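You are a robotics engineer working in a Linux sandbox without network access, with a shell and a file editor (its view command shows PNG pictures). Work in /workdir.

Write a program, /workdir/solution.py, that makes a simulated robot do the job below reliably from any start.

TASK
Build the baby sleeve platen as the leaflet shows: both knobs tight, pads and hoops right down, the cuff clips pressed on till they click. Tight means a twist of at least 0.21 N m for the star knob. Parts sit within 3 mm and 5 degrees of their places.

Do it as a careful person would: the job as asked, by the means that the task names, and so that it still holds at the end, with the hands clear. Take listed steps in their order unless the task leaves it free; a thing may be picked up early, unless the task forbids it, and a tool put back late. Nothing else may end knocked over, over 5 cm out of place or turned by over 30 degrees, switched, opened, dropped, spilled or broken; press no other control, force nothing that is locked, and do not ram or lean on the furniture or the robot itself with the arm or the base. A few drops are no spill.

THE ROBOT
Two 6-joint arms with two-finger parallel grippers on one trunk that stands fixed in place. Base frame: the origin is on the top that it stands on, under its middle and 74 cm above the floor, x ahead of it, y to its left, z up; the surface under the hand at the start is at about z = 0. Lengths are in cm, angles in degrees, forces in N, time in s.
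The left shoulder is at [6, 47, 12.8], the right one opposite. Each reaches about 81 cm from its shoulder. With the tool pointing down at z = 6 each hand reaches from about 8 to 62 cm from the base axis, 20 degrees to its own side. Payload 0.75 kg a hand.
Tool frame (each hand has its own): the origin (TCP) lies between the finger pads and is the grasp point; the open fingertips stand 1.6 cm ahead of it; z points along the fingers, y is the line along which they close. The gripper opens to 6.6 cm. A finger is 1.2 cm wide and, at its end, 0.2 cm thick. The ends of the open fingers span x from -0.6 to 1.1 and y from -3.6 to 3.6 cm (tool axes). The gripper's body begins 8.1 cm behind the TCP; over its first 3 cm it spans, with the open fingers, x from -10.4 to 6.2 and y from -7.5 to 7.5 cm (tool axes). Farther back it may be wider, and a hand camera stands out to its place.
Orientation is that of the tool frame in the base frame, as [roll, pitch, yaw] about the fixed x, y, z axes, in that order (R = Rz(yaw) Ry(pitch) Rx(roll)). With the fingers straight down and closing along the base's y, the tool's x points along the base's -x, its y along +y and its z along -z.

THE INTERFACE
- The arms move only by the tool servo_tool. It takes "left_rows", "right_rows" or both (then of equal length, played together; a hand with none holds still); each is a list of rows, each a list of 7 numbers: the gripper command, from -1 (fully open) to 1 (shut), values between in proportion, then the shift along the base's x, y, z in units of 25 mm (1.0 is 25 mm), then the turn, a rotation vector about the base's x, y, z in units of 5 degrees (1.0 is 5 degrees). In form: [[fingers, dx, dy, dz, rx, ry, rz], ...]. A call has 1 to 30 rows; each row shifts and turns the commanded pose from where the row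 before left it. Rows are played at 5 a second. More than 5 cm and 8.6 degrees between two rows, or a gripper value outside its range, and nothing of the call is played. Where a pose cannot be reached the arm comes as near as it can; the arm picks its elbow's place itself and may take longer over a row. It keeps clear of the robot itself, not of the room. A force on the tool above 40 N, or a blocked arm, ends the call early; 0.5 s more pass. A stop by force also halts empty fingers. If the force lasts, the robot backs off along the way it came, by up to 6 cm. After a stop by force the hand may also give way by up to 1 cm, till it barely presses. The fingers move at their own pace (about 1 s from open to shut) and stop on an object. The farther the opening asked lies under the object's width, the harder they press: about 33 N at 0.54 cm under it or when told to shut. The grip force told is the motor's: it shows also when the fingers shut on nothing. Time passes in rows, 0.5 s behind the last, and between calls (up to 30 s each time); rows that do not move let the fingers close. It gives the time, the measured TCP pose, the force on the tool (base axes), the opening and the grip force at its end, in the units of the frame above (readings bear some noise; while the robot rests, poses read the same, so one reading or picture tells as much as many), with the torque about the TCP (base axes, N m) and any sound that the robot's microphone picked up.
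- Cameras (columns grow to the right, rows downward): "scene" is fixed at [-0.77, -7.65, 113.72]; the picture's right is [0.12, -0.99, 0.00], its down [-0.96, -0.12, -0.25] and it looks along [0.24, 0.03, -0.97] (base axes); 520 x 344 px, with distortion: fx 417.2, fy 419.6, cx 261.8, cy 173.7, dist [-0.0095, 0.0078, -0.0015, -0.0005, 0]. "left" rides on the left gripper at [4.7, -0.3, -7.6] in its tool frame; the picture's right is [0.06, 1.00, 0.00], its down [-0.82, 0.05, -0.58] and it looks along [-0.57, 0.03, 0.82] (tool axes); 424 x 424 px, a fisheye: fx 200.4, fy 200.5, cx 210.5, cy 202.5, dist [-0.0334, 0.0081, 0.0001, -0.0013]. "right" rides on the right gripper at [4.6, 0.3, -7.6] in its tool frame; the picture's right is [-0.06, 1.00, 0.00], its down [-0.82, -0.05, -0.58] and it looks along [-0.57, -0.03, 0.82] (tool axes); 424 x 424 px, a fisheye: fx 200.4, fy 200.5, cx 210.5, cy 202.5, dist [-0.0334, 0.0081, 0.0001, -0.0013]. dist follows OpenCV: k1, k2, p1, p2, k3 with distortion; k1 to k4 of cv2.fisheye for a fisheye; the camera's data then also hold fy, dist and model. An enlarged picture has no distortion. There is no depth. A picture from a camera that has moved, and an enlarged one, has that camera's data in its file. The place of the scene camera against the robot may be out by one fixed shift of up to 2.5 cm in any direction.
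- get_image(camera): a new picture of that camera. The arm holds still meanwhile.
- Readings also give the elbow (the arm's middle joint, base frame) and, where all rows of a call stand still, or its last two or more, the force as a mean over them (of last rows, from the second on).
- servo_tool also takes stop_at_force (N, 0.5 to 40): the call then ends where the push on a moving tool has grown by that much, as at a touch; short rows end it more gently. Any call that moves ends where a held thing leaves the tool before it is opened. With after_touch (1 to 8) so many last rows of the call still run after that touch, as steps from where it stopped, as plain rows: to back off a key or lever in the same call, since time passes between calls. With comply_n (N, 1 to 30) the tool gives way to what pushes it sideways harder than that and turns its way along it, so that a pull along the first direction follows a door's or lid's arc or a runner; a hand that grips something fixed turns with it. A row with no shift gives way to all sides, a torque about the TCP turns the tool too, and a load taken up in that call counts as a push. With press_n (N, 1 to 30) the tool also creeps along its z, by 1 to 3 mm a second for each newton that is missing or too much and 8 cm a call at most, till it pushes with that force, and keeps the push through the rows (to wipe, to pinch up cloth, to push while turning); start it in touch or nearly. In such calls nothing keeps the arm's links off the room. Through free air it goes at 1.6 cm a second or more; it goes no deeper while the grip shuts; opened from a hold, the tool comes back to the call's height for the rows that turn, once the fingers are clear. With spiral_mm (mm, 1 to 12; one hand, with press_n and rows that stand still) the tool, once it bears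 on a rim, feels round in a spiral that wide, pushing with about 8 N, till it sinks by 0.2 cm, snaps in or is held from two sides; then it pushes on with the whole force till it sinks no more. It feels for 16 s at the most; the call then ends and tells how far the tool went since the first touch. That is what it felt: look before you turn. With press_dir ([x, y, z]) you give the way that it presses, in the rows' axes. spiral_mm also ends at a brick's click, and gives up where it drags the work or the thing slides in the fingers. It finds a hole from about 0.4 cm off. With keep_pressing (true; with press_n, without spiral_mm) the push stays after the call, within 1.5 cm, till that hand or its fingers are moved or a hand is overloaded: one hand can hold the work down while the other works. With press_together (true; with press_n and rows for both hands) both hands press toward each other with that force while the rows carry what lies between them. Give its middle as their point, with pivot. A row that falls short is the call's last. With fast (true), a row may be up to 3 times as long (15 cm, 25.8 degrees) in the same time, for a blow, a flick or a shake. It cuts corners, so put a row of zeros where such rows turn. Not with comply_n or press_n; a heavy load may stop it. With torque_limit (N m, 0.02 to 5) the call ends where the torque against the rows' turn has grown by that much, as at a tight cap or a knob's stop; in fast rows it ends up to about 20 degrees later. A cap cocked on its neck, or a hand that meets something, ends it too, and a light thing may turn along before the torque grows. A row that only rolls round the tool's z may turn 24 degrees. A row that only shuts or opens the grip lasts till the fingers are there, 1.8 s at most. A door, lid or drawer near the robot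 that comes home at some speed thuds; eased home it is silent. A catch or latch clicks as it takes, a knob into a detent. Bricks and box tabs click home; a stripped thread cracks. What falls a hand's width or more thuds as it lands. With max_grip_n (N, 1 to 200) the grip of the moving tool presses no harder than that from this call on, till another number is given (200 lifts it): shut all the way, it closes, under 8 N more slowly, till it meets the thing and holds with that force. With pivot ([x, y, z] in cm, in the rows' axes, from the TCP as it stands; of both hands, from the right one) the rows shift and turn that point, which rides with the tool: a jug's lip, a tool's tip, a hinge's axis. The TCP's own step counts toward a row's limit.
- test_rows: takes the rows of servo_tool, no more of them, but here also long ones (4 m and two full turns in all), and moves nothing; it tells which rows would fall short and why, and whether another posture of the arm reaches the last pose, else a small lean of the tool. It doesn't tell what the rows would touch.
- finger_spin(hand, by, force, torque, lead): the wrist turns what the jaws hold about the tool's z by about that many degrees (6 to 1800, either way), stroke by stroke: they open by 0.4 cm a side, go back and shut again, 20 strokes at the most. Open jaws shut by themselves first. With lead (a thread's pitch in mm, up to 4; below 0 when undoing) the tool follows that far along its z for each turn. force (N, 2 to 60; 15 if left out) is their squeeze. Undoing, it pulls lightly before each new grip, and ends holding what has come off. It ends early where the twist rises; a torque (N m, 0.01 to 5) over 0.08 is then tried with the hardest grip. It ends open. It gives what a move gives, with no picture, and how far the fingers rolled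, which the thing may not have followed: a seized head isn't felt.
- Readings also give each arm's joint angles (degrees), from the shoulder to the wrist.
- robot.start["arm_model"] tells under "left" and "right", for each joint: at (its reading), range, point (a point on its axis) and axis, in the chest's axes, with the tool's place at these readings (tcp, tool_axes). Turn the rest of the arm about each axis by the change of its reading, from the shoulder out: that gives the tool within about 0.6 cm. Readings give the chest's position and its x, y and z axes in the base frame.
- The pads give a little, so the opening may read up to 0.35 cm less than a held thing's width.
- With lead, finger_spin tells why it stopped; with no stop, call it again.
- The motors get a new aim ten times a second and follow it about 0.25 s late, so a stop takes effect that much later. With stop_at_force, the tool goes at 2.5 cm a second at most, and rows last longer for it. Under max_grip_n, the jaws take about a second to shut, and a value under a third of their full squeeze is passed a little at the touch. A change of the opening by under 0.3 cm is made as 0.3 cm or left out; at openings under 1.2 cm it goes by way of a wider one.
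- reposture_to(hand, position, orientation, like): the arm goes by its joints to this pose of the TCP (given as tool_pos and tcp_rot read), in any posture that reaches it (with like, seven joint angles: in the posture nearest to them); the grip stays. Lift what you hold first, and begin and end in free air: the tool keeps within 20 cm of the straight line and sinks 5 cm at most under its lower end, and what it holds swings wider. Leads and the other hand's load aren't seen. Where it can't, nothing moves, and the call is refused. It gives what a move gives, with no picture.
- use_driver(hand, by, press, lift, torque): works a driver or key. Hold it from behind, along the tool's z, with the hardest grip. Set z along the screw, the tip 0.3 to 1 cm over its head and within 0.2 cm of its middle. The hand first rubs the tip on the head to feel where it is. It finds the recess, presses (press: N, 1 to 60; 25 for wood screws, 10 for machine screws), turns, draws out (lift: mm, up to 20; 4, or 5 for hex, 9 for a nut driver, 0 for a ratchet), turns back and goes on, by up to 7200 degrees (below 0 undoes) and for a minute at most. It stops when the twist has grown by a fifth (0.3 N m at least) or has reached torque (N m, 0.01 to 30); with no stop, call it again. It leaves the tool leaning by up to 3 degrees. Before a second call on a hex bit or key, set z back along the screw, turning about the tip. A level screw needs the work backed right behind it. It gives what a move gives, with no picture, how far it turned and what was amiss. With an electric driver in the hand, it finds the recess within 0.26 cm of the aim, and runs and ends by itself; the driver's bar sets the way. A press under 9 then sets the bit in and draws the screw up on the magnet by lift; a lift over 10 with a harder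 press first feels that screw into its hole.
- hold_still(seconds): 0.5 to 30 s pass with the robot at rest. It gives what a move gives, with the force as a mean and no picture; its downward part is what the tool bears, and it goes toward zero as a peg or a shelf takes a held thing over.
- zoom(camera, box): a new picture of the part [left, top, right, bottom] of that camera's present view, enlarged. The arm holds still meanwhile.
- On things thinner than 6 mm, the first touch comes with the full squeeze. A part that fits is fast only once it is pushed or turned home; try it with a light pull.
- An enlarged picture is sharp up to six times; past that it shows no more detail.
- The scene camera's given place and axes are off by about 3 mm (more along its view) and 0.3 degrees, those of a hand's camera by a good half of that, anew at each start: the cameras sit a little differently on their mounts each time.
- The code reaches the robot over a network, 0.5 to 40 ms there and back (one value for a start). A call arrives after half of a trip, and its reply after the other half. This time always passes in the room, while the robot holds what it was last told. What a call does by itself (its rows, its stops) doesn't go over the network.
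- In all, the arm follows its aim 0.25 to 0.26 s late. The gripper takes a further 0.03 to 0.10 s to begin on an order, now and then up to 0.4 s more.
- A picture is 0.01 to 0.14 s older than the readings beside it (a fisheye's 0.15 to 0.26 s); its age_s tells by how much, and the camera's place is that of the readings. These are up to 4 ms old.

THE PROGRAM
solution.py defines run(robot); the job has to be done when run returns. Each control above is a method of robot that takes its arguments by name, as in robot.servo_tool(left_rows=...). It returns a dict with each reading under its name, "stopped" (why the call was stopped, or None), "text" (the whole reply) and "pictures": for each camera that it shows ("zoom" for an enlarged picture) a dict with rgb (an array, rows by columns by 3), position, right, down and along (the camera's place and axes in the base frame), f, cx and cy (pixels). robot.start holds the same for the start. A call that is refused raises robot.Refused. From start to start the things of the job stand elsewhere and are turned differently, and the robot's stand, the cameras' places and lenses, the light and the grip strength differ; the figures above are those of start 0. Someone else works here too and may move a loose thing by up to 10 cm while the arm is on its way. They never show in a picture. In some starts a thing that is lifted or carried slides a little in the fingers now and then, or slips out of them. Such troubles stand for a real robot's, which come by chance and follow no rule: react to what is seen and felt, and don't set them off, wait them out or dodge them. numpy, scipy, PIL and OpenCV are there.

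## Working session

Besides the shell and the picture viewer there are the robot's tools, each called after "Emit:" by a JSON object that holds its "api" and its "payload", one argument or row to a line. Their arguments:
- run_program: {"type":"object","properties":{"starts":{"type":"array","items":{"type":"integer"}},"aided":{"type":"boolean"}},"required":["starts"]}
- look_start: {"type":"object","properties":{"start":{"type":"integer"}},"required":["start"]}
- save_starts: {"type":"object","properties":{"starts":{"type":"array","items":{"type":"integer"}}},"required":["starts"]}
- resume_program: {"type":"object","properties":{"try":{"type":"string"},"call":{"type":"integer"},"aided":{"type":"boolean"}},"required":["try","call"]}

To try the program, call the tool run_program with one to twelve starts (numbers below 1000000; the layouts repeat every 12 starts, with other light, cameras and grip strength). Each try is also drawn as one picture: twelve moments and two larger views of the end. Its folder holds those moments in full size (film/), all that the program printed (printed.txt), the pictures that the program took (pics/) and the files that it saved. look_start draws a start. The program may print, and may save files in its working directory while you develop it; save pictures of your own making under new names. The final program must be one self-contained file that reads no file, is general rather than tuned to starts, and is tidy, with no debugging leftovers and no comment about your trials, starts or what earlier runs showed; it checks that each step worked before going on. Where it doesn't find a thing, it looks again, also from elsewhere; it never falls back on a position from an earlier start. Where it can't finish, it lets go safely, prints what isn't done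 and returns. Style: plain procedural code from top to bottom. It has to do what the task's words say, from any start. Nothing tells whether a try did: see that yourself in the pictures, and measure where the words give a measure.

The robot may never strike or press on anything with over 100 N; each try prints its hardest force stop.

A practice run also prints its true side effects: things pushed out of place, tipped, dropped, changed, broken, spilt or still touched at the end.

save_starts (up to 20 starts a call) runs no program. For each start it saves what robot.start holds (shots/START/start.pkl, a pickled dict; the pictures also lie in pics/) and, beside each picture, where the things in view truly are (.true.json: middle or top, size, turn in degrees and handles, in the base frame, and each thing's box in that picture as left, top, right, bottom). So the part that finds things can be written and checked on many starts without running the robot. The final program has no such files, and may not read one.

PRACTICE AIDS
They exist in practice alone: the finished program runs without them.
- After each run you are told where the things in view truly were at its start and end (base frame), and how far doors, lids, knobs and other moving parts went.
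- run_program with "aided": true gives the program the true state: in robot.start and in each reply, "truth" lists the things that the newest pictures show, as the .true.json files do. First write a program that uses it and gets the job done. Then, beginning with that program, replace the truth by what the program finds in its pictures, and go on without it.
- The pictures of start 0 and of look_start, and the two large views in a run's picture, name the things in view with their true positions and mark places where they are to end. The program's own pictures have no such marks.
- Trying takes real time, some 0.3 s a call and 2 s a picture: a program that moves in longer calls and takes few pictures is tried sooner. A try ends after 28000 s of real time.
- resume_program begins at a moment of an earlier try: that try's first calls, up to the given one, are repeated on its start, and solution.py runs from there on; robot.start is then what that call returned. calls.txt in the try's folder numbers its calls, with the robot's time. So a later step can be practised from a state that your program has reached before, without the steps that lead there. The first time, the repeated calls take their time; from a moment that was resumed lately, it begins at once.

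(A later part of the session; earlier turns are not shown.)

Emit:
{"api": "run_program", "payload": {
  "starts": [85,86,87,88,89,90,91,92,93,94,95,96]
}}

```text
start 85: the program ran to its end; ended at 2480 s after 1692 calls; force stops 0; side effects: none; picture: runs/063_start85/film.png
truly, at the start (base frame, cm): platen base middle [20.4, 7.0, 3.2], turned 40.0 degrees; bed riser middle [30.4, 33.6, 1.5], turned -103.0 degrees; sleeve bed middle [11.1, 29.4, 0.8], turned 175.0 degrees; bed pad middle [39.2, 15.0, 0.5], turned -90.0 degrees; small hoop middle [43.1, 33.4, 0.7], turned -129.0 degrees; bed riser middle [28.2, -17.7, 1.5], turned -66.0 degrees; sleeve bed middle [11.4, -26.4, 0.8], turned 122.0 degrees; bed pad middle [37.0, -3.4, 0.5], turned -91.0 degrees; small hoop middle [41.3, -23.0, 0.7], turned 93.0 degrees; bridge bar middle [45.5, 0.8, 0.5], turned 163.0 degrees; cuff clip middle [21.4, 50.2, 0.8], turned 50.0 degrees; star knob middle [42.4, 47.5, 1.2], turned -125.0 degrees; cuff clip middle [28.1, -34.9, 0.8], turned 79.0 degrees; star knob middle [49.5, -36.8, 1.2], turned -111.0 degrees; leaflet middle [63.1, 10.3, 13.3], turned -90.0 degrees
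truly, at the end (base frame, cm): platen base middle [22.3, 9.6, 3.2], turned 35.0 degrees; sleeve bed middle [16.9, 11.3, 4.8], turned 35.0 degrees; bed pad middle [13.3, 8.8, 5.7], turned 35.0 degrees; small hoop middle [13.4, 8.7, 5.1], turned 35.0 degrees; bed riser middle [25.1, 6.0, 2.5], turned 35.0 degrees; sleeve bed middle [22.0, 3.9, 4.8], turned 35.0 degrees; bed pad middle [18.5, 1.4, 5.7], turned -145.0 degrees; small hoop middle [18.5, 1.4, 5.1], turned -145.0 degrees; bridge bar middle [29.1, 14.2, 4.9], turned 35.0 degrees; cuff clip middle [23.4, 15.9, 5.8], turned 36.0 degrees; star knob middle [26.4, 18.0, 6.6], turned -178.0 degrees; cuff clip middle [28.5, 8.5, 5.8], turned 35.0 degrees; star knob middle [31.6, 10.6, 6.6], turned 19.0 degrees
next None []

start 86: the program did not end by itself; ended at 2332 s after 1500 calls; force stops 0; side effects: bp hoop0 is still touched; picture: runs/063_start86/film.png
truly, at the start (base frame, cm): platen base middle [23.8, -4.0, 3.2], turned -88.0 degrees; bed riser middle [28.8, 20.1, 1.5], turned -87.0 degrees; sleeve bed middle [15.2, 24.6, 0.8], turned 57.0 degrees; bed pad middle [37.2, 1.1, 0.5], turned -92.0 degrees; small hoop middle [46.9, 16.3, 0.7], turned -86.0 degrees; bed riser middle [4.2, -25.4, 1.5], turned -106.0 degrees; sleeve bed middle [22.7, -34.1, 0.8], turned -102.0 degrees; bed pad middle [42.9, -21.4, 0.5], turned -125.0 degrees; small hoop middle [52.2, -38.2, 0.7], turned -166.0 degrees; bridge bar middle [43.8, -2.4, 0.5], turned 4.0 degrees; cuff clip middle [33.2, 39.1, 1.4], turned -116.0 degrees; star knob middle [43.5, 35.5, 1.2], turned 16.0 degrees; cuff clip middle [34.4, -42.0, 0.8], turned 95.0 degrees; star knob middle [40.9, -55.0, 1.2], turned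 36.0 degrees; folded teal shirt middle [36.2, 89.7, 6.5], turned -90.0 degrees
truly, at the end (base frame, cm): platen base middle [23.8, -4.0, 3.2], turned -88.0 degrees; bed riser middle [19.3, -4.4, 2.5], turned -88.0 degrees; sleeve bed middle [28.1, -0.5, 4.8], turned -88.0 degrees; bed pad middle [19.1, 3.4, 5.7], turned -88.0 degrees; small hoop middle [29.6, 53.0, 28.4], turned -165.0 degrees; bed riser middle [28.3, -4.1, 2.5], turned -88.0 degrees; sleeve bed middle [19.2, -0.9, 4.8], turned -88.0 degrees; bed pad middle [27.9, 3.9, 5.7], turned -88.0 degrees; small hoop middle [27.9, 3.8, 5.1], turned 92.0 degrees; bridge bar middle [24.1, -12.3, 4.9], turned 92.0 degrees; cuff clip middle [33.2, 39.1, 1.4], turned -116.0 degrees; star knob middle [28.6, -12.1, 6.5], turned -34.0 degrees; cuff clip middle [34.4, -42.0, 0.8], turned 95.0 degrees; star knob middle [19.6, -12.5, 6.5], turned -103.0 degrees

start 87: the program did not end by itself; ended at 2381 s after 1631 calls; force stops 1, the hardest at 42 N; side effects: none; picture: runs/063_start87/film.png
truly, at the start (base frame, cm): platen base middle [23.4, 2.1, 3.2], turned -7.0 degrees; bed riser middle [31.5, 22.1, 1.5], turned -91.0 degrees; sleeve bed middle [17.5, 29.7, 0.8], turned -103.0 degrees; bed pad middle [41.4, 2.3, 0.5], turned -67.0 degrees; small hoop middle [40.2, 28.1, 0.7], turned -99.0 degrees; bed riser middle [27.5, -27.9, 1.5], turned -82.0 degrees; sleeve bed middle [7.8, -22.2, 0.8], turned 109.0 degrees; bed pad middle [51.6, -11.4, 0.5], turned 92.0 degrees; small hoop middle [43.3, -26.3, 0.7], turned -12.0 degrees; bridge bar middle [49.1, 5.1, 0.5], turned 173.0 degrees; cuff clip middle [29.0, 40.4, 0.8], turned 53.0 degrees; star knob middle [33.4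, 47.1, 1.2], turned -167.0 degrees; cuff clip middle [21.7, -46.4, 0.8], turned 156.0 degrees; star knob middle [41.4, -37.4, 1.2], turned 0.0 degrees; leaflet middle [65.7, -7.2, 13.3], turned -92.0 degrees
truly, at the end (base frame, cm): platen base middle [23.3, 2.1, 3.2], turned -7.0 degrees; bed riser middle [24.1, 6.6, 2.5], turned -7.0 degrees; sleeve bed middle [20.5, 7.0, 4.8], turned -7.0 degrees; bed pad middle [16.1, 7.4, 5.7], turned 173.0 degrees; small hoop middle [16.0, 6.9, 5.8], turned 173.0 degrees; bed riser middle [23.0, -2.4, 2.5], turned -7.0 degrees; sleeve bed middle [19.4, -1.8, 4.8], turned -8.0 degrees; bed pad middle [15.0, -1.2, 5.7], turned 172.0 degrees; small hoop middle [43.3, -26.3, 0.7], turned -12.0 degrees; bridge bar middle [31.5, 1.1, 4.9], turned 173.0 degrees; cuff clip middle [29.0, 40.4, 0.8], turned 53.0 degrees; star knob middle [32.0, 5.6, 6.5], turned 123.0 degrees; cuff clip middle [21.7, -46.4, 0.8], turned 156.0 degrees; star knob middle [31.0, -3.3, 6.5], turned -100.0 degrees

start 88: the program ran to its end; ended at 2397 s after 1614 calls; force stops 0; side effects: none; picture: runs/063_start88/film.png
truly, at the start (base frame, cm): platen base middle [23.4, 5.0, 3.2], turned -86.0 degrees; bed riser middle [46.5, 32.6, 1.5], turned -106.0 degrees; sleeve bed middle [3.3, 22.7, 0.8], turned 114.0 degrees; bed pad middle [48.6, 12.5, 0.5], turned -97.0 degrees; small hoop middle [29.4, 34.6, 0.7], turned -102.0 degrees; bed riser middle [29.2, -22.9, 1.5], turned -85.0 degrees; sleeve bed middle [9.3, -28.1, 0.8], turned -52.0 degrees; bed pad middle [45.6, -15.2, 0.5], turned 86.0 degrees; small hoop middle [36.1, -20.9, 0.7], turned -91.0 degrees; bridge bar middle [38.5, 16.5, 0.5], turned -178.0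 degrees; cuff clip middle [25.2, 48.1, 0.8], turned 64.0 degrees; star knob middle [41.7, 46.6, 1.2], turned 174.0 degrees; cuff clip middle [25.2, -41.6, 0.8], turned 157.0 degrees; star knob middle [60.3, -28.0, 1.2], turned -18.0 degrees; leaflet middle [65.1, 3.5, 13.3], turned -92.0 degrees
truly, at the end (base frame, cm): platen base middle [23.9, 4.8, 3.2], turned -88.0 degrees; bed riser middle [19.4, 4.4, 2.5], turned -89.0 degrees; sleeve bed middle [28.3, 8.2, 4.8], turned -88.0 degrees; bed pad middle [19.0, 12.4, 5.7], turned -88.0 degrees; small hoop middle [19.0, 12.4, 5.1], turned -88.0 degrees; bed riser middle [28.3, 4.7, 2.5], turned -88.0 degrees; sleeve bed middle [19.2, 8.0, 4.8], turned -88.0 degrees; bed pad middle [28.2, 12.6, 5.7], turned 92.0 degrees; small hoop middle [28.2, 12.6, 5.1], turned -88.0 degrees; bridge bar middle [24.1, -3.4, 4.9], turned 92.0 degrees; cuff clip middle [28.5, 0.3, 5.8], turned 92.0 degrees; star knob middle [28.6, -3.3, 6.5], turned -174.0 degrees; cuff clip middle [19.5, 0.1, 5.8], turned -87.0 degrees; star knob middle [19.6, -3.6, 6.5], turned 107.0 degrees
next None []

start 89: the program ran to its end; ended at 2512 s after 1776 calls; force stops 0; side effects: none; picture: runs/063_start89/film.png
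truly, at the start (base frame, cm): platen base middle [25.5, 1.7, 3.2], turned -90.0 degrees; bed riser middle [30.7, 29.5, 1.5], turned -100.0 degrees; sleeve bed middle [12.8, 26.9, 0.8], turned 57.0 degrees; bed pad middle [36.5, 8.6, 0.5], turned -89.0 degrees; small hoop middle [49.6, 29.8, 0.7], turned 84.0 degrees; bed riser middle [29.6, -20.3, 1.5], turned -96.0 degrees; sleeve bed middle [20.0, -24.3, 0.8], turned -92.0 degrees; bed pad middle [45.2, -7.7, 0.5], turned 55.0 degrees; small hoop middle [45.2, -26.1, 0.7], turned 179.0 degrees; bridge bar middle [45.6, 8.9, 0.5], turned -29.0 degrees; cuff clip middle [23.2, 50.2, 0.8], turned -135.0 degrees; star knob middle [33.2, 43.9, 1.2], turned -3.0 degrees; cuff clip middle [30.7, -34.4, 0.8], turned 153.0 degrees; star knob middle [39.1, -39.4, 1.2], turned 10.0 degrees; leaflet middle [65.8, -4.2, 13.3], turned -92.0 degrees
truly, at the end (base frame, cm): platen base middle [25.5, 1.7, 3.2], turned -90.0 degrees; bed riser middle [21.0, 1.4, 2.5], turned -90.0 degrees; sleeve bed middle [20.9, 5.1, 4.8], turned -90.0 degrees; bed pad middle [30.0, 9.5, 5.7], turned -90.0 degrees; small hoop middle [20.9, 9.6, 5.1], turned 90.0 degrees; bed riser middle [29.9, 1.4, 2.5], turned -90.0 degrees; sleeve bed middle [29.9, 5.1, 4.8], turned -90.0 degrees; bed pad middle [20.9, 9.5, 5.7], turned 90.0 degrees; small hoop middle [30.0, 9.5, 5.1], turned -90.0 degrees; bridge bar middle [25.5, -6.5, 4.9], turned -90.0 degrees; cuff clip middle [20.9, -2.8, 5.8], turned -90.0 degrees; star knob middle [21.0, -6.5, 6.6], turned 57.0 degrees; cuff clip middle [29.9, -2.8, 5.8], turned -90.0 degrees; star knob middle [30.0, -6.6, 6.5], turned -171.0 degrees
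next None []

start 90: the program ran to its end; ended at 1252 s after 798 calls; force stops 0; side effects: none; picture: runs/063_start90/film.png
truly, at the start (base frame, cm): platen base middle [21.4, -6.2, 3.2], turned 2.0 degrees; bed riser middle [22.7, 9.1, 1.5], turned -152.0 degrees; sleeve bed middle [10.6, 29.5, 0.8], turned 156.0 degrees; bed pad middle [39.4, 7.9, 0.5], turned -84.0 degrees; small hoop middle [45.7, 25.1, 0.7], turned 170.0 degrees; bed riser middle [29.8, -26.8, 1.5], turned -90.0 degrees; sleeve bed middle [12.2, -29.9, 0.8], turned 175.0 degrees; bed pad middle [45.4, -17.4, 0.5], turned 7.0 degrees; small hoop middle [39.2, -32.5, 0.7], turned 68.0 degrees; bridge bar middle [41.5, -8.9, 0.5], turned -117.0 degrees; cuff clip middle [32.2, 43.6, 0.8], turned 17.0 degrees; star knob middle [32.6, 32.1, 1.2], turned -65.0 degrees; cuff clip middle [28.2, -40.5, 0.8], turned -71.0 degrees; star knob middle [35.4, -45.5, 1.2], turned 59.0 degrees; folded teal shirt middle [36.2, 89.7, 6.5], turned -90.0 degrees
truly, at the end (base frame, cm): platen base middle [27.0, -15.5, 3.2], turned 10.0 degrees; bed riser middle [26.4, -11.0, 5.2], turned 10.0 degrees; sleeve bed middle [10.6, 29.5, 0.8], turned 156.0 degrees; bed pad middle [39.4, 7.9, 0.5], turned -84.0 degrees; small hoop middle [45.7, 25.1, 0.7], turned 170.0 degrees; bed riser middle [28.0, -19.8, 2.5], turned 10.0 degrees; sleeve bed middle [12.2, -29.9, 0.8], turned 175.0 degrees; bed pad middle [47.9, -34.1, 0.5], turned 60.0 degrees; small hoop middle [39.2, -32.5, 0.7], turned 68.0 degrees; bridge bar middle [48.0, -46.2, 0.5], turned 120.0 degrees; cuff clip middle [32.2, 43.6, 0.8], turned 17.0 degrees; star knob middle [32.6, 32.1, 1.2], turned -65.0 degrees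; cuff clip middle [28.2, -40.5, 0.8], turned -71.0 degrees; star knob middle [35.4, -45.5, 1.2], turned 59.0 degrees
next riser [('bed', 0), ('bed', 0), ('hoop', 0), ('hoop', 0), ('riser', 0), ('bar', 0), ('pad', 0), ('pad', 0), ('knob', 0), ('knob', 0), ('clip', 0), ('clip', 0)]

start 91: the program ran to its end; ended at 2476 s after 1642 calls; force stops 0; side effects: none; picture: runs/063_start91/film.png
truly, at the start (base frame, cm): platen base middle [19.6, 2.0, 3.2], turned 122.0 degrees; bed riser middle [7.0, 26.5, 1.5], turned 112.0 degrees; sleeve bed middle [22.9, 31.8, 0.8], turned -93.0 degrees; bed pad middle [42.9, 14.0, 0.5], turned -87.0 degrees; small hoop middle [38.7, 33.7, 0.7], turned -146.0 degrees; bed riser middle [44.5, -25.6, 1.5], turned -83.0 degrees; sleeve bed middle [13.5, -27.3, 0.8], turned -51.0 degrees; bed pad middle [36.1, -5.4, 0.5], turned -90.0 degrees; small hoop middle [33.3, -23.3, 0.7], turned -91.0 degrees; bridge bar middle [44.6, -7.4, 0.5], turned -22.0 degrees; cuff clip middle [47.2, 51.3, 0.8], turned -61.0 degrees; star knob middle [34.4, 49.3, 1.2], turned -142.0 degrees; cuff clip middle [27.8, -41.4, 0.8], turned 177.0 degrees; star knob middle [46.1, -41.4, 1.2], turned 158.0 degrees; leaflet middle [60.7, 1.9, 13.3], turned -90.0 degrees
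truly, at the end (base frame, cm): platen base middle [27.5, 4.7, 3.2], turned 114.0 degrees; bed riser middle [31.5, 6.8, 2.5], turned 114.0 degrees; sleeve bed middle [33.0, 3.4, 4.8], turned 114.0 degrees; bed pad middle [34.7, -0.6, 5.7], turned 114.0 degrees; small hoop middle [26.5, -4.3, 5.1], turned -66.0 degrees; bed riser middle [23.2, 3.1, 2.5], turned 114.0 degrees; sleeve bed middle [24.7, -0.3, 4.8], turned 114.0 degrees; bed pad middle [26.5, -4.3, 5.7], turned 114.0 degrees; small hoop middle [34.8, -0.6, 5.1], turned -66.0 degrees; bridge bar middle [24.1, 12.2, 4.9], turned -67.0 degrees; cuff clip middle [47.2, 51.3, 0.8], turned -61.0 degrees; star knob middle [28.3, 14.0, 6.5], turned -118.0 degrees; cuff clip middle [27.8, -41.4, 0.8], turned 177.0 degrees; star knob middle [20.0, 10.4, 6.5], turned 167.0 degrees
next hoop [('hoop', 1), ('clip', 0), ('clip', 0)]

start 92: the program ran to its end; ended at 2473 s after 1616 calls; force stops 0; side effects: none; picture: runs/063_start92/film.png
truly, at the start (base frame, cm): platen base middle [25.5, 3.8, 3.2], turned -87.0 degrees; bed riser middle [48.1, 22.3, 1.5], turned -82.0 degrees; sleeve bed middle [8.2, 28.6, 0.8], turned -130.0 degrees; bed pad middle [28.3, 26.4, 0.5], turned -98.0 degrees; small hoop middle [38.7, 33.1, 0.7], turned -94.0 degrees; bed riser middle [27.5, -20.5, 1.5], turned -63.0 degrees; sleeve bed middle [11.6, -23.9, 0.8], turned 116.0 degrees; bed pad middle [38.0, -1.8, 0.5], turned -90.0 degrees; small hoop middle [55.4, -24.6, 0.7], turned -54.0 degrees; bridge bar middle [44.8, 3.9, 0.5], turned 20.0 degrees; cuff clip middle [27.7, 39.8, 0.8], turned -53.0 degrees; star knob middle [57.6, 35.9, 1.2], turned 55.0 degrees; cuff clip middle [35.4,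 -41.3, 0.8], turned -43.0 degrees; star knob middle [27.3, -42.1, 1.2], turned 5.0 degrees; leaflet middle [63.2, 7.0, 13.3], turned -87.0 degrees
truly, at the end (base frame, cm): platen base middle [25.4, 3.8, 3.2], turned -88.0 degrees; bed riser middle [21.0, 3.4, 2.5], turned -89.0 degrees; sleeve bed middle [20.9, 6.9, 4.8], turned -88.0 degrees; bed pad middle [29.6, 11.7, 5.7], turned -87.0 degrees; small hoop middle [20.7, 11.3, 5.1], turned -88.0 degrees; bed riser middle [29.9, 3.8, 2.5], turned -88.0 degrees; sleeve bed middle [29.7, 7.3, 4.8], turned -87.0 degrees; bed pad middle [20.7, 11.3, 5.7], turned -88.0 degrees; small hoop middle [29.5, 11.7, 5.1], turned -87.0 degrees; bridge bar middle [25.7, -4.4, 4.9], turned -88.0 degrees; cuff clip middle [30.1, -0.6, 5.8], turned -87.0 degrees; star knob middle [21.2, -4.6, 6.5], turned -34.0 degrees; cuff clip middle [21.2, -1.0, 5.8], turned -88.0 degrees; star knob middle [30.2, -4.3, 6.5], turned -176.0 degrees
next None []

start 93: the program ran to its end; ended at 2302 s after 1264 calls; force stops 0; side effects: none; picture: runs/063_start93/film.png
truly, at the start (base frame, cm): platen base middle [24.5, -0.1, 3.2], turned -87.0 degrees; bed riser middle [9.3, 5.1, 1.5], turned -92.0 degrees; sleeve bed middle [8.3, 29.1, 0.8], turned 19.0 degrees; bed pad middle [37.2, 9.2, 0.5], turned -85.0 degrees; small hoop middle [44.4, 19.4, 0.7], turned 92.0 degrees; bed riser middle [25.5, -28.8, 1.5], turned -78.0 degrees; sleeve bed middle [6.7, -21.9, 0.8], turned -107.0 degrees; bed pad middle [45.2, -12.1, 0.5], turned 6.0 degrees; small hoop middle [39.9, -28.2, 0.7], turned -112.0 degrees; bridge bar middle [45.1, -5.5, 0.5], turned 78.0 degrees; cuff clip middle [34.7, 23.7, 0.8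], turned 42.0 degrees; star knob middle [25.3, 35.6, 1.2], turned 129.0 degrees; cuff clip middle [26.9, -46.7, 0.8], turned -32.0 degrees; star knob middle [46.0, -50.2, 1.2], turned -47.0 degrees; leaflet middle [65.5, -1.7, 13.3], turned -93.0 degrees
truly, at the end (base frame, cm): platen base middle [24.5, -0.1, 3.2], turned -87.0 degrees; bed riser middle [10.9, 4.9, 1.5], turned -106.0 degrees; sleeve bed middle [8.3, 29.1, 0.8], turned 19.0 degrees; bed pad middle [38.1, 9.5, 0.5], turned -81.0 degrees; small hoop middle [44.4, 19.4, 0.7], turned 92.0 degrees; bed riser middle [35.0, -3.5, 1.4], turned 95.0 degrees; sleeve bed middle [36.0, -48.9, 0.8], turned 30.0 degrees; bed pad middle [45.4, -12.1, 0.5], turned 6.0 degrees; small hoop middle [39.9, -28.2, 0.7], turned -112.0 degrees; bridge bar middle [45.1, -5.5, 0.5], turned 78.0 degrees; cuff clip middle [34.7, 23.7, 0.8], turned 42.0 degrees; star knob middle [25.3, 35.6, 1.2], turned 129.0 degrees; cuff clip middle [26.9, -46.7, 0.8], turned -32.0 degrees; star knob middle [46.0, -50.2, 1.2], turned -47.0 degrees
next riser [('bed', 0), ('bed', 0), ('hoop', 0), ('hoop', 0), ('riser', 0), ('riser', 0), ('bar', 0), ('pad', 0), ('pad', 0), ('knob', 0), ('knob', 0), ('clip', 0), ('clip', 0)]

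start 94: the program ran to its end; ended at 2741 s after 1816 calls; force stops 0; side effects: none; picture: runs/063_start94/film.png
truly, at the start (base frame, cm): platen base middle [26.2, -1.1, 3.2], turned -94.0 degrees; bed riser middle [9.2, 18.9, 1.5], turned 87.0 degrees; sleeve bed middle [23.6, 29.4, 0.8], turned -92.0 degrees; bed pad middle [45.5, 9.4, 0.5], turned 120.0 degrees; small hoop middle [51.0, 30.9, 0.7], turned 107.0 degrees; bed riser middle [18.8, -25.1, 1.5], turned -71.0 degrees; sleeve bed middle [3.7, -22.8, 0.8], turned 75.0 degrees; bed pad middle [38.0, -11.8, 0.5], turned -90.0 degrees; small hoop middle [45.6, -35.1, 0.7], turned -122.0 degrees; bridge bar middle [43.0, -17.3, 0.5], turned -5.0 degrees; cuff clip middle [35.0, 36.8, 0.8], turned 172.0 degrees; star knob middle [37.2, 27.2, 1.2], turned -173.0 degrees; cuff clip middle [39.1, -52.4, 0.8], turned -38.0 degrees; star knob middle [22.4, -42.1, 1.2], turned 179.0 degrees; leaflet middle [64.9, -5.1, 13.3], turned -89.0 degrees
truly, at the end (base frame, cm): platen base middle [26.2, -1.1, 3.2], turned -94.0 degrees; bed riser middle [30.6, -1.7, 2.5], turned -94.0 degrees; sleeve bed middle [21.9, 2.4, 4.8], turned -94.0 degrees; bed pad middle [22.3, 6.8, 5.7], turned -94.0 degrees; small hoop middle [22.2, 6.8, 5.1], turned 86.0 degrees; bed riser middle [21.8, -1.0, 2.5], turned -94.0 degrees; sleeve bed middle [30.9, 2.0, 4.8], turned -94.0 degrees; bed pad middle [31.2, 6.4, 5.7], turned -94.0 degrees; small hoop middle [31.2, 6.4, 5.1], turned -94.0 degrees; bridge bar middle [25.6, -9.3, 4.9], turned -94.0 degrees; cuff clip middle [21.4, -5.4, 5.8], turned -94.0 degrees; star knob middle [30.1, -9.7, 6.5], turned 33.0 degrees; cuff clip middle [30.4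, -5.9, 5.8], turned -94.0 degrees; star knob middle [21.2, -9.1, 6.5], turned -112.0 degrees
next None []

start 95: the program ran to its end; ended at 2969 s after 2042 calls; force stops 0; side effects: none; picture: runs/063_start95/film.png
truly, at the start (base frame, cm): platen base middle [17.3, 3.1, 3.2], turned 108.0 degrees; bed riser middle [29.7, 29.1, 1.5], turned -84.0 degrees; sleeve bed middle [20.4, 31.9, 0.8], turned -99.0 degrees; bed pad middle [32.0, 2.2, 0.5], turned -86.0 degrees; small hoop middle [42.5, 29.8, 0.7], turned -145.0 degrees; bed riser middle [45.4, -15.2, 1.5], turned -76.0 degrees; sleeve bed middle [50.3, -41.1, 0.8], turned -97.0 degrees; bed pad middle [38.0, -6.8, 0.5], turned -90.0 degrees; small hoop middle [31.0, -24.7, 0.7], turned -88.0 degrees; bridge bar middle [46.7, 4.8, 0.5], turned -141.0 degrees; cuff clip middle [42.8, 46.8, 0.8], turned -92.0 degrees; star knob middle [31.5, 42.9, 1.2], turned 140.0 degrees; cuff clip middle [14.1, -36.0, 0.8], turned 34.0 degrees; star knob middle [37.5, -49.8, 1.2], turned 32.0 degrees; leaflet middle [65.7, 4.9, 13.3], turned -89.0 degrees
truly, at the end (base frame, cm): platen base middle [21.4, 19.9, 3.2], turned 110.0 degrees; bed riser middle [25.6, 21.7, 2.5], turned 110.0 degrees; sleeve bed middle [26.7, 18.2, 4.8], turned 109.0 degrees; bed pad middle [19.7, 11.0, 5.7], turned -70.0 degrees; small hoop middle [28.1, 14.1, 5.1], turned 109.0 degrees; bed riser middle [17.1, 18.6, 2.5], turned 110.0 degrees; sleeve bed middle [18.3, 15.2, 4.8], turned 110.0 degrees; bed pad middle [28.1, 14.1, 5.7], turned -71.0 degrees; small hoop middle [19.7, 11.0, 5.1], turned -70.0 degrees; bridge bar middle [18.5, 27.6, 4.9], turned 109.0 degrees; cuff clip middle [15.6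, 22.6, 5.8], turned -70.0 degrees; star knob middle [14.4, 26.1, 6.6], turned 106.0 degrees; cuff clip middle [24.1, 25.7, 5.8], turned -71.0 degrees; star knob middle [22.8, 29.2, 6.6], turned 108.0 degrees
next None [('bar', 2)]

start 96: the program ran to its end; ended at 2431 s after 1590 calls; force stops 0; side effects: none; picture: runs/063_start96/film.png
truly, at the start (base frame, cm): platen base middle [20.5, -1.9, 3.2], turned 94.0 degrees; bed riser middle [28.1, 26.2, 1.5], turned -87.0 degrees; sleeve bed middle [18.5, 25.5, 0.8], turned -81.0 degrees; bed pad middle [44.2, 3.2, 0.5], turned -171.0 degrees; small hoop middle [44.4, 30.7, 0.7], turned 171.0 degrees; bed riser middle [1.6, -26.8, 1.5], turned -70.0 degrees; sleeve bed middle [23.1, -33.6, 0.8], turned -85.0 degrees; bed pad middle [34.9, -15.5, 0.5], turned -100.0 degrees; small hoop middle [38.7, -35.5, 0.7], turned 175.0 degrees; bridge bar middle [42.7, -18.2, 0.5], turned -180.0 degrees; cuff clip middle [34.6, 42.1, 0.8], turned -172.0 degrees; star knob middle [46.5, 46.5, 1.2], turned -146.0 degrees; cuff clip middle [38.8, -48.4, 0.8], turned -112.0 degrees; star knob middle [44.9, -48.5, 1.2], turned -3.0 degrees; folded teal shirt middle [36.2, 89.7, 6.5], turned -90.0 degrees
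truly, at the end (base frame, cm): platen base middle [27.0, -1.2, 3.2], turned 89.0 degrees; bed riser middle [31.5, -1.1, 2.5], turned 89.0 degrees; sleeve bed middle [31.4, -4.6, 4.8], turned 89.0 degrees; bed pad middle [22.4, -8.8, 5.7], turned 89.0 degrees; small hoop middle [31.2, -9.0, 5.1], turned 89.0 degrees; bed riser middle [22.6, -0.9, 2.5], turned 89.0 degrees; sleeve bed middle [22.4, -4.5, 4.8], turned 89.0 degrees; bed pad middle [31.3, -9.0, 5.7], turned 89.0 degrees; small hoop middle [22.3, -8.9, 5.1], turned -91.0 degrees; bridge bar middle [27.2, 7.0, 4.9], turned 89.0 degrees; cuff clip middle [34.6, 42.1, 0.8], turned -172.0 degrees; star knob middle [22.6, 7.1, 6.5], turned 4.0 degrees; cuff clip middle [38.8, -48.4, 0.8], turned -112.0 degrees; star knob middle [31.6, 6.9, 6.5], turned 1.0 degrees
next hoop [('hoop', 0), ('clip', 0), ('clip', 0)]
```

```bash
cd /workdir; for s in 86 87; do echo == $s; cat runs/063_start$s/printed.txt | tail -5; tail -3 runs/063_start$s/out.txt | cut -c1-200; ls -la runs/063_start$s | head -12; done; for s in 90 91 93 96; do echo == $s; grep -n 'PLAN\|Trying\|astray\|Not done' runs/063_start$s/out.txt | cut -c1-170 | tail -32; done; dmesg 2>/dev/null | tail -5
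```

```text
== 86
  MARK 36 hoop call 1480
  travel left [ 15. -20. 100.   0. 100.   0.] ways 1 room 1.3 1.0
  travel right [  0. -20. 100.   0. 100.   0.] ways 1 room 11.6 2.5
total 1664
drwxr-xr-x   4 agent agent    4096 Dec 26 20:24 .
drwxr-xr-x 120 agent agent    4096 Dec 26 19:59 ..
-rw-r--r--   1 agent agent   33173 Jan  1  1970 calls.txt
drwxr-xr-x   2 agent agent    4096 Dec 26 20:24 film
-rw-r--r--   1 agent agent 1374558 Jan  1  1970 film.png
-rw-r--r--   1 agent agent   90670 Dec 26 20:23 out.txt
drwxr-xr-x   2 agent agent   36864 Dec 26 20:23 pics
-rw-r--r--   1 agent agent       0 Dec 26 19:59 printed.txt
-rw-r--r--   1 agent agent  136559 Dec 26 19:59 solution.py
== 87
  find hoop [-5.8 26.8  0.7] 0 90 0.21 114 0.07 1.0
    [rec 462 t=2376 cpu=122]
  travel right [  0. -20. 100.   0. 100.   0.] ways 1 room 8.1 2.5
total 1772
drwxr-xr-x   4 agent agent    4096 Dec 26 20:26 .
drwxr-xr-x 120 agent agent    4096 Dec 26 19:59 ..
-rw-r--r--   1 agent agent   36232 Jan  1  1970 calls.txt
drwxr-xr-x   2 agent agent    4096 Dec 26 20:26 film
-rw-r--r--   1 agent agent 1484335 Jan  1  1970 film.png
-rw-r--r--   1 agent agent   91133 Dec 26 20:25 out.txt
drwxr-xr-x   2 agent agent   36864 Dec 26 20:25 pics
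-rw-r--r--   1 agent agent       0 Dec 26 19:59 printed.txt
-rw-r--r--   1 agent agent  136559 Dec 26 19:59 solution.py
== 90
113:PLAN riser right 0 False [ 24. -48.   0.] 12.8 t 90.3
164:PLAN bar right 0 False [ 48. -48.   0.] 15.9 t 142.0
210:PLAN pad right 0 False [ 48. -36.   0.] 14.7 t 198.8
258:PLAN base right rake None [ 27.5 -17.4   0. ] 9.5 t 265.2
310:PLAN riser right 0 True [ 0.2 -4.5  1. ] 2.5 t 329.3
423:PLAN riser right 0 True [0.2 4.5 1. ] 6.8 t 436.0
477:Trying again: stopped in row 1 (right hand): the held thing left the tool; the commanded pose is now the measured one
627:  astray riser []
629:Trying again: can't find a way to go on with the riser
770:PLAN riser left rake None [47.4 57.3  0. ] 33.7 t 844.9
780:Trying again: the riser is not where it was
931:PLAN riser right rake None [ 55.9 -68.4   0. ] 33.5 t 1036.3
940:Trying again: the riser lies another way round
943:PLAN riser right rake None [ 57.1 -67.3   1.4] 34.7 t 1050.8
970:Trying again: the riser is not where it was
1111:PLAN riser left rake None [47.3 57.3  0. ] 34.7 t 1229.6
1123:Trying again: the riser is not where it was
1125:Not done: 1 of the risers, not built in or not seen to be home
1126:Not done: 2 of the beds, not built in or not seen to be home
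1127:Not done: 1 of the bars, not built in or not seen to be home
1128:Not done: 2 of the knobs, not built in or not seen to be home
1129:Not done: 2 of the pads, not built in or not seen to be home
1130:Not done: 2 of the hoops, not built in or not seen to be home
1131:Not done: 2 of the clips, not built in or not seen to be home
== 91
113:PLAN pad right 0 False [ 33. -45.   0.] 14.4 t 91.3
161:PLAN base left rake None [25.5  8.4  0. ] 9.9 t 147.8
163:Trying again: no clear way
166:PLAN base right rake None [25.   6.3  0. ] 10.4 t 147.8
212:PLAN riser left rake None [ 9.4 29.2  0. ] 6.3 t 231.2
256:PLAN bed right rake None [ 15.9 -23.    0. ] 4.3 t 272.1
299:PLAN riser left 16 True [ 0.2 -4.5  1. ] 5.0 t 312.1
411:PLAN riser right 2 True [0.2 4.5 1. ] 5.0 t 434.5
522:PLAN bed left 0 True [-3.4 -4.5  4. ] 3.2 t 557.0
621:PLAN bed right 0 True [-3.4  4.5  4. ] 3.7 t 663.8
806:PLAN bar right 35 False [ 15. -12.   0.] 28.5 t 976.5
851:PLAN bar left 3 True [8.2 0.  4.4] 12.5 t 1018.9
946:PLAN knob left 0 True [ 8.2 -4.5  5.4] 2.7 t 1125.9
1086:PLAN knob right 5 False [ 33. -36.   0.] 28.5 t 1443.2
1134:PLAN knob right 2 False [39.  6.  0.] 17.6 t 1482.5
1185:PLAN knob left 0 True [8.2 4.5 5.4] 3.7 t 1528.8
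1327:PLAN pad right 0 True [-7.8  4.5  5.2] 3.1 t 1865.8
1330:Trying again: no clear way
1333:PLAN pad right 7 True [-7.8  4.5  5.2] 3.1 t 1875.7
1423:PLAN pad left 25 False [21. 36.  0.] 19.3 t 1952.3
1471:PLAN pad left 8 True [-7.8 -4.5  5.2] 4.0 t 1994.5
1559:PLAN hoop left 0 True [-7.8  4.5  4.4] 3.6 t 2067.5
1653:PLAN hoop right 0 True [-7.8 -4.5  4.4] 3.7 t 2160.6
1737:PLAN hoop right ('fasten', 0) None [0. 0. 0.] 2.2 t 2252.8
1762:Trying again: the hoop is not where it was
1886:  astray hoop [(np.float32(1.44), array([51.4, -6.2,  2.8]), -91, 61), (np.float32(1.33), array([49.9, -6. ,  3.2]), -89, 95), (np.float32(1.33), array([51.1, -7.1, 
1890:Trying again: can't find a way to go on with the hoop
1893:Trying again: can't find a way to go on with the hoop
1895:Not done: 1 of the hoops, not built in or not seen to be home
1896:Not done: 2 of the clips, not built in or not seen to be home
== 93
203:PLAN bed right 4 False [ 33. -48.   0.] 17.4 t 176.6
249:PLAN riser right 7 True [0.2 4.5 1. ] 3.1 t 222.4
261:Trying again: the riser is not where it was
265:PLAN riser right 0 True [0.2 4.5 1. ] 3.1 t 237.5
304:Trying again: stopped in row 9 (right hand): the held thing left the tool; the commanded pose is now the measured one
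454:  astray riser [(np.float32(2.29), array([24.6, -7. ,  2.5]), 102, 3), (np.float32(2.22), array([ 25.2, -10.4,   2.4]), 102, 1), (np.float32(2.22), array([25.1, -9.8,
457:PLAN riser right 1 True [0.2 4.5 1. ] 6.5 t 443.8
468:Trying again: the riser lies another way round
618:  astray riser [(np.float32(2.24), array([ 25.2, -10.4,   2.4]), 102, 1), (np.float32(2.23), array([ 25.3, -10.6,   2.4]), 102, 87), (np.float32(2.23), array([ 25.3, 
621:PLAN riser right 14 True [0.2 4.5 1. ] 5.0 t 656.3
632:Trying again: the riser lies another way round
782:  astray riser [(np.float32(2.34), array([24.5, -7.1,  2.5]), 102, 1), (np.float32(2.26), array([ 25.2, -10.4,   2.4]), 102, 1), (np.float32(2.25), array([ 25.2, -10.
785:PLAN riser right 9 True [0.2 4.5 1. ] 6.7 t 868.2
796:Trying again: the riser lies another way round
946:  astray riser [(np.float32(2.25), array([ 25.2, -10.4,   2.4]), 102, 1), (np.float32(2.24), array([ 25.2, -10.4,   2.5]), 102, 1), (np.float32(2.23), array([ 25.3, -
949:PLAN riser right 21 True [0.2 4.5 1. ] 5.0 t 1085.4
1156:Trying again: the riser won't go onto its seat
1173:PLAN riser right 8 True [0.2 4.5 1. ] 4.3 t 1536.3
1379:Trying again: the riser won't go onto its seat
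1397:PLAN riser right 2 True [0.2 4.5 1. ] 4.4 t 2007.1
1532:Trying again: stopped in row 5 (right hand): the held thing left the tool; the commanded pose is now the measured one
1542:PLAN riser left 7 True [0.2 4.5 1. ] 6.5 t 2255.7
1553:Trying again: the riser lies another way round
1563:PLAN riser left 2 True [0.2 4.5 1. ] 7.3 t 2280.8
1574:Trying again: the riser lies another way round
1576:Not done: 2 of the risers, not built in or not seen to be home
1577:Not done: 2 of the beds, not built in or not seen to be home
1578:Not done: 1 of the bars, not built in or not seen to be home
1579:Not done: 2 of the knobs, not built in or not seen to be home
1580:Not done: 2 of the pads, not built in or not seen to be home
1581:Not done: 2 of the hoops, not built in or not seen to be home
1582:Not done: 2 of the clips, not built in or not seen to be home
== 96
114:PLAN pad right 0 False [ 30. -48.   0.] 13.7 t 91.0
145:Trying again: stopped in row 7 (right hand): the held thing left the tool; the commanded pose is now the measured one
154:PLAN pad right 7 False [ 30. -48.   0.] 13.8 t 143.8
200:PLAN base left rake None [27.8  0.9  0. ] 10.3 t 201.8
238:Trying again: the base won't slide
247:PLAN riser right rake None [  6.4 -22.4   0. ] 8.9 t 265.9
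295:PLAN riser left 7 True [ 0.2 -4.5  1. ] 3.4 t 308.4
408:PLAN riser right 9 True [0.2 4.5 1. ] 5.6 t 418.1
521:PLAN bed right 0 True [-3.4  4.5  4. ] 3.2 t 532.5
622:PLAN bed left 9 True [-3.4 -4.5  4. ] 4.5 t 621.6
723:PLAN bar right 2 True [8.2 0.  4.4] 8.5 t 724.7
824:PLAN knob left 20 True [8.2 4.5 5.4] 3.4 t 855.3
975:PLAN knob right 9 False [42. 12.  0.] 19.7 t 1259.7
1026:PLAN knob left 0 True [ 8.2 -4.5  5.4] 3.9 t 1305.4
1180:PLAN pad right 7 True [-7.8 -4.5  5.2] 3.0 t 1724.4
1269:PLAN pad left 8 True [-7.8  4.5  5.2] 7.1 t 1830.7
1357:PLAN hoop right 7 True [-7.8  4.5  4.4] 3.2 t 1906.4
1447:PLAN hoop left 9 True [-7.8 -4.5  4.4] 5.1 t 1996.9
1497:Trying again: stopped in row 1 (left hand): the held thing left the tool; the commanded pose is now the measured one
1612:  astray hoop []
1614:Trying again: can't find a way to go on with the hoop
1730:  astray hoop []
1732:Trying again: can't find a way to go on with the hoop
1734:Not done: 1 of the hoops, not built in or not seen to be home
1735:Not done: 2 of the clips, not built in or not seen to be home
```

```bash
cd /workdir; F='\[rec\|surprise\|orient loose\|  find \|travel'; echo ==90; sed -n 455,630p runs/063_start90/out.txt | grep -v "$F" | cut -c1-170 | head -40; echo ==91; sed -n 1690,1765p runs/063_start91/out.txt | grep -v "$F" | cut -c1-170; echo ==96; sed -n 1475,1500p runs/063_start96/out.txt | grep -v "$F" | cut -c1-170
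```

```text
==90
  MARK 11 riser held call 322
  view (array([-0.5,  3. ]), np.float64(0.04))
  orient platen [-0.01  0.12  0.08  0.4  -0.1   0.53] 0.83 223 sd [0.02 0.04 0.06 0.27 0.26 0.17] []
  load riser [ 0.02 -0.01  0.   -0.59 -0.12 -0.41] 0.97 278 
  support 2 [-0.02  0.    0.03 -0.19  0.09  0.04] 0.86 436 [0.01 0.01 0.04 0.13 0.1  0.07]
  support 1 [-0.01  0.    0.04  0.01  0.07  0.03] 0.77 183 [0.01 0.02 0.03 0.17 0.1  0.08]
    steered [ 0.07 -0.23  0.24] [0.1 0.1 0. ] 
  load riser [ 0.02 -0.01  0.01 -0.51 -0.01 -0.39] 0.97 306 
  support 1 [ 0.02 -0.01  0.02  0.02  0.02  0.  ] 0.78 73 [0.02 0.03 0.03 0.24 0.11 0.12]
   REMARK right [  59.   16.   94.    1.   69. -138.] [ 0.3  0.4  0.2 -0.1  0.1  0.3] stopped in row 1 (right hand): the held thing left the tool; the commanded pose is n
Trying again: stopped in row 1 (right hand): the held thing left the tool; the commanded pose is now the measured one
  MARK 12 riser call 336
  orient platen [-0.17 -0.16  0.26  1.26  0.34  0.66] 0.67 329 sd [0.02 0.04 0.05 0.38 0.25 0.19] []
  orient platen [-0.07 -0.01 -0.02  0.11  0.22  0.19] 0.6 288 sd [0.02 0.02 0.05 0.28 0.2  0.13] []
  orient platen [-0.19 -0.31 -0.51  3.03 -0.44 -0.03] 0.74 197 sd [0.05 0.13 0.14 0.59 0.59 0.31] []
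  orient platen [-0.12 -0.06 -0.11  0.25 -0.71 -0.04] 0.59 218 sd [0.02 0.02 0.04 0.51 0.21 0.14] []
  orient platen [ 0.04  0.03 -0.11  0.11 -0.21 -0.73] 0.6 106 sd [0.09 0.29 0.24 0.6  0.68 0.6 ] []
  orient platen [ 0.1   0.02 -0.03 -0.26  0.69  0.2 ] 0.6 333 sd [0.02 0.02 0.04 0.34 0.24 0.14] []
  orient platen [ 0.22  0.02 -0.09  0.24  0.54 -0.06] 0.58 86 sd [0.18 0.58 0.37 0.67 1.61 0.68] []
  orient platen [ 0.31 -0.19  0.23 -0.15 -0.12  0.02] 0.9 236 sd [0.06 0.06 0.09 0.43 0.3  0.3 ] []
  orient platen [-0.15  0.17  0.1   4.4   1.68 -0.38] 0.76 297 sd [0.02 0.05 0.06 0.35 0.28 0.18] []
  orient platen [ 0.04  0.04  0.13  3.2   1.28 -0.26] 0.69 280 sd [0.02 0.04 0.06 0.5  0.28 0.16] []
  orient platen [ 0.03 -0.05  0.1   0.26  0.14  0.15] 1.0 13 sd [0.21 0.64 0.44 1.94 1.8  1.95] []
  orient platen [-0.1   0.02  0.12  0.95  0.43  0.48] 0.73 314 sd [0.04 0.1  0.12 0.36 0.35 0.23] []
  astray riser []
  plan riser []
Trying again: can't find a way to go on with the riser
  MARK 13 riser call 444
==91
  load hoop [-0.01 -0.   -0.01  0.07  0.09  0.08] 0.96 458 
  support 11 [ 0.01  0.01  0.01  0.14 -0.16  0.04] 0.79 1103 [0.01 0.01 0.01 0.08 0.08 0.07]
  support 1 [ 0.02 -0.01  0.   -0.05  0.06  0.03] 0.84 304 [0.01 0.01 0.02 0.11 0.15 0.03]
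    steered [-0.11  0.06 -0.44] [-0.3  0.2 -0.2] 
  load hoop [ 0.   -0.01 -0.01 -0.03  0.    0.1 ] 0.96 479 
  support 1 [-0.03 -0.04  0.03  0.07 -0.04 -0.02] 0.74 130 [0.01 0.01 0.02 0.16 0.2  0.06]
    steered [ 0.06 -0.02 -0.11] [ 0.3 -0.2  0.1] 
    entered [-0.1   0.1   0.14] [-1.8, -2.6, -1.0]
    lower [-0.03 -0.04  0.82 -0.01 -0.17  0.32] [0.5, -0.2, -0.4] None
    lower [ 0.03  0.02  0.01  0.3  -0.1   0.01] [0.3, 2.3, 4.1] None
  load hoop [ 0.01 -0.    0.02 -0.02 -0.34  0.13] 0.62 299 
  support 1 [-0.01 -0.04  0.04 -0.02 -0.04 -0.02] 0.86 131 [0.01 0.01 0.02 0.14 0.18 0.05]
  state [[0.04, -0.07, -0.07], [0.04, -0.06, -0.06]] [-0.2  0.1 -0. ]
  MARK 47 hoop on call 1495
    press [33.57  0.82  6.32]   NOW ["right joints allow a turn about the tool's z of: [50.0, -290.0]"] ([-2.1, -3.1, 5.4], [0.02, 0.15, 0.04], 5.76)
    press [33.56  0.81  6.32]   NOW ["right joints allow a turn about the tool's z of: [50.0, -290.0]"] ([2.2, 1.8, 10.7], [-0.23, 0.26, 0.0], 5.76)
    press [33.56  0.81  6.33]   NOW ["right joints allow a turn about the tool's z of: [50.0, -290.0]"] ([1.0, 0.7, 14.5], [-0.27, 0.36, 0.05], 5.76)
    press [33.56  0.81  6.33]   NOW ["right joints allow a turn about the tool's z of: [50.0, -290.0]"] ([0.8, 1.5, 12.3], [-0.21, 0.31, 0.02], 5.76)
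  orient platen [-0.05 -0.02 -0.03 -0.02  0.29 -0.32] 0.76 843 sd [0.01 0.01 0.02 0.12 0.12 0.11] [np.float64(-0.4), np.float64(-0.4)]
  support 11 [-0.01 -0.03 -0.07  0.16  0.2  -0.16] 0.83 1216 [0.02 0.01 0.01 0.09 0.09 0.08]
  support 1 [ 0.04  0.02 -0.01 -0.03 -0.07  0.21] 0.85 292 [0.01 0.01 0.03 0.15 0.19 0.04]
  orient platen [ 0.17  0.05  0.04  1.93 -1.96 -0.12] 0.63 538 sd [0.04 0.03 0.04 0.24 0.17 0.39] [np.float64(0.2), np.float64(-0.5)]
  measure hoop [ 0.11  0.08  0.25 -1.47 -0.46  0.08] 0.77 451 [0.77]
  state [[0.11, 0.09, 0.31], [0.11, 0.07, 0.19]] [-1.5 -0.5  0.1]
  state [[0.11, 0.09, 0.31], [0.11, 0.07, 0.19]] [-1.5 -0.5  0.1]
  MARK 48 hoop call 1514
PLAN hoop right ('fasten', 0) None [0. 0. 0.] 2.2 t 2252.8
  orient platen [-0.06 -0.04  0.06 -0.28  0.32  0.24] 0.72 868 sd [0.02 0.02 0.03 0.2  0.15 0.13] [np.float64(-0.1), np.float64(-0.1)]
  measure hoop [-0.01  0.12  0.32  1.17  0.52 -0.19] 0.61 247 [0.61]
    steered [0.05 0.08 0.03] [ 0.3 -0.2 -0.3] 
  orient platen [-0.02 -0.01 -0.04 -0.43  0.92  0.3 ] 0.69 602 sd [0.02 0.02 0.02 0.17 0.13 0.13] [np.float64(0.0), np.float64(0.1)]
  measure hoop [-0.05  0.22 -0.03 -0.32 -0.17 -0.08] 0.59 190 [0.59]
    steered [ 0.03 -0.01 -0.05] [0.1 0.4 0.3] 
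  orient platen [ 0.09 -0.01  0.09  0.05  0.12  0.04] 0.72 535 sd [0.02 0.01 0.02 0.15 0.12 0.16] [np.float64(-0.2), np.float64(0.1)]
  measure hoop [-0.03  0.2   0.05 -0.4  -0.32 -0.17] 0.53 163 [0.53]
Trying again: the hoop is not where it was
  MARK 49 hoop call 1532
==96
  load hoop [-0.05  0.01 -0.02 -0.31  0.31 -0.1 ] 0.98 467 
  MARK 38 hoop held call 1362
  view (array([-3., -3.]), np.float64(0.06))
  orient platen [ 0.1   0.09  0.05  0.04 -0.37  0.13] 0.79 750 sd [0.01 0.01 0.01 0.09 0.1  0.11] [np.float64(-0.1), np.float64(-0.3)]
  load hoop [ 0.15  0.04  0.47 -0.02 -1.77 -0.25] 0.84 433 SLIPPED
  support 11 [-0.02  0.01  0.01 -0.03  0.09 -0.02] 0.83 1490 [0.01 0.01 0.01 0.04 0.06 0.05]
  support 1 [ 0.    0.    0.02  0.17 -0.06  0.1 ] 0.93 481 [0.   0.01 0.01 0.08 0.12 0.02]
    steered [-0.12 -0.01 -0.07] [-0.1  0.1 -0.3] 
  load hoop [-0.13 -0.03  0.14 -0.09  1.59  0.33] 0.95 487 SLIPPED
  support 1 [-0.04  0.01 -0.   -0.02 -0.08  0.06] 0.73 217 [0.01 0.02 0.01 0.11 0.15 0.03]
   REMARK left [ -64.   46.   47.   -7.   72. -152.] [ 0.   0.6 -0.  -0.   0.1  0. ] stopped in row 1 (left hand): the held thing left the tool; the commanded pose is now
Trying again: stopped in row 1 (left hand): the held thing left the tool; the commanded pose is now the measured one
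  MARK 39 hoop call 1382
```

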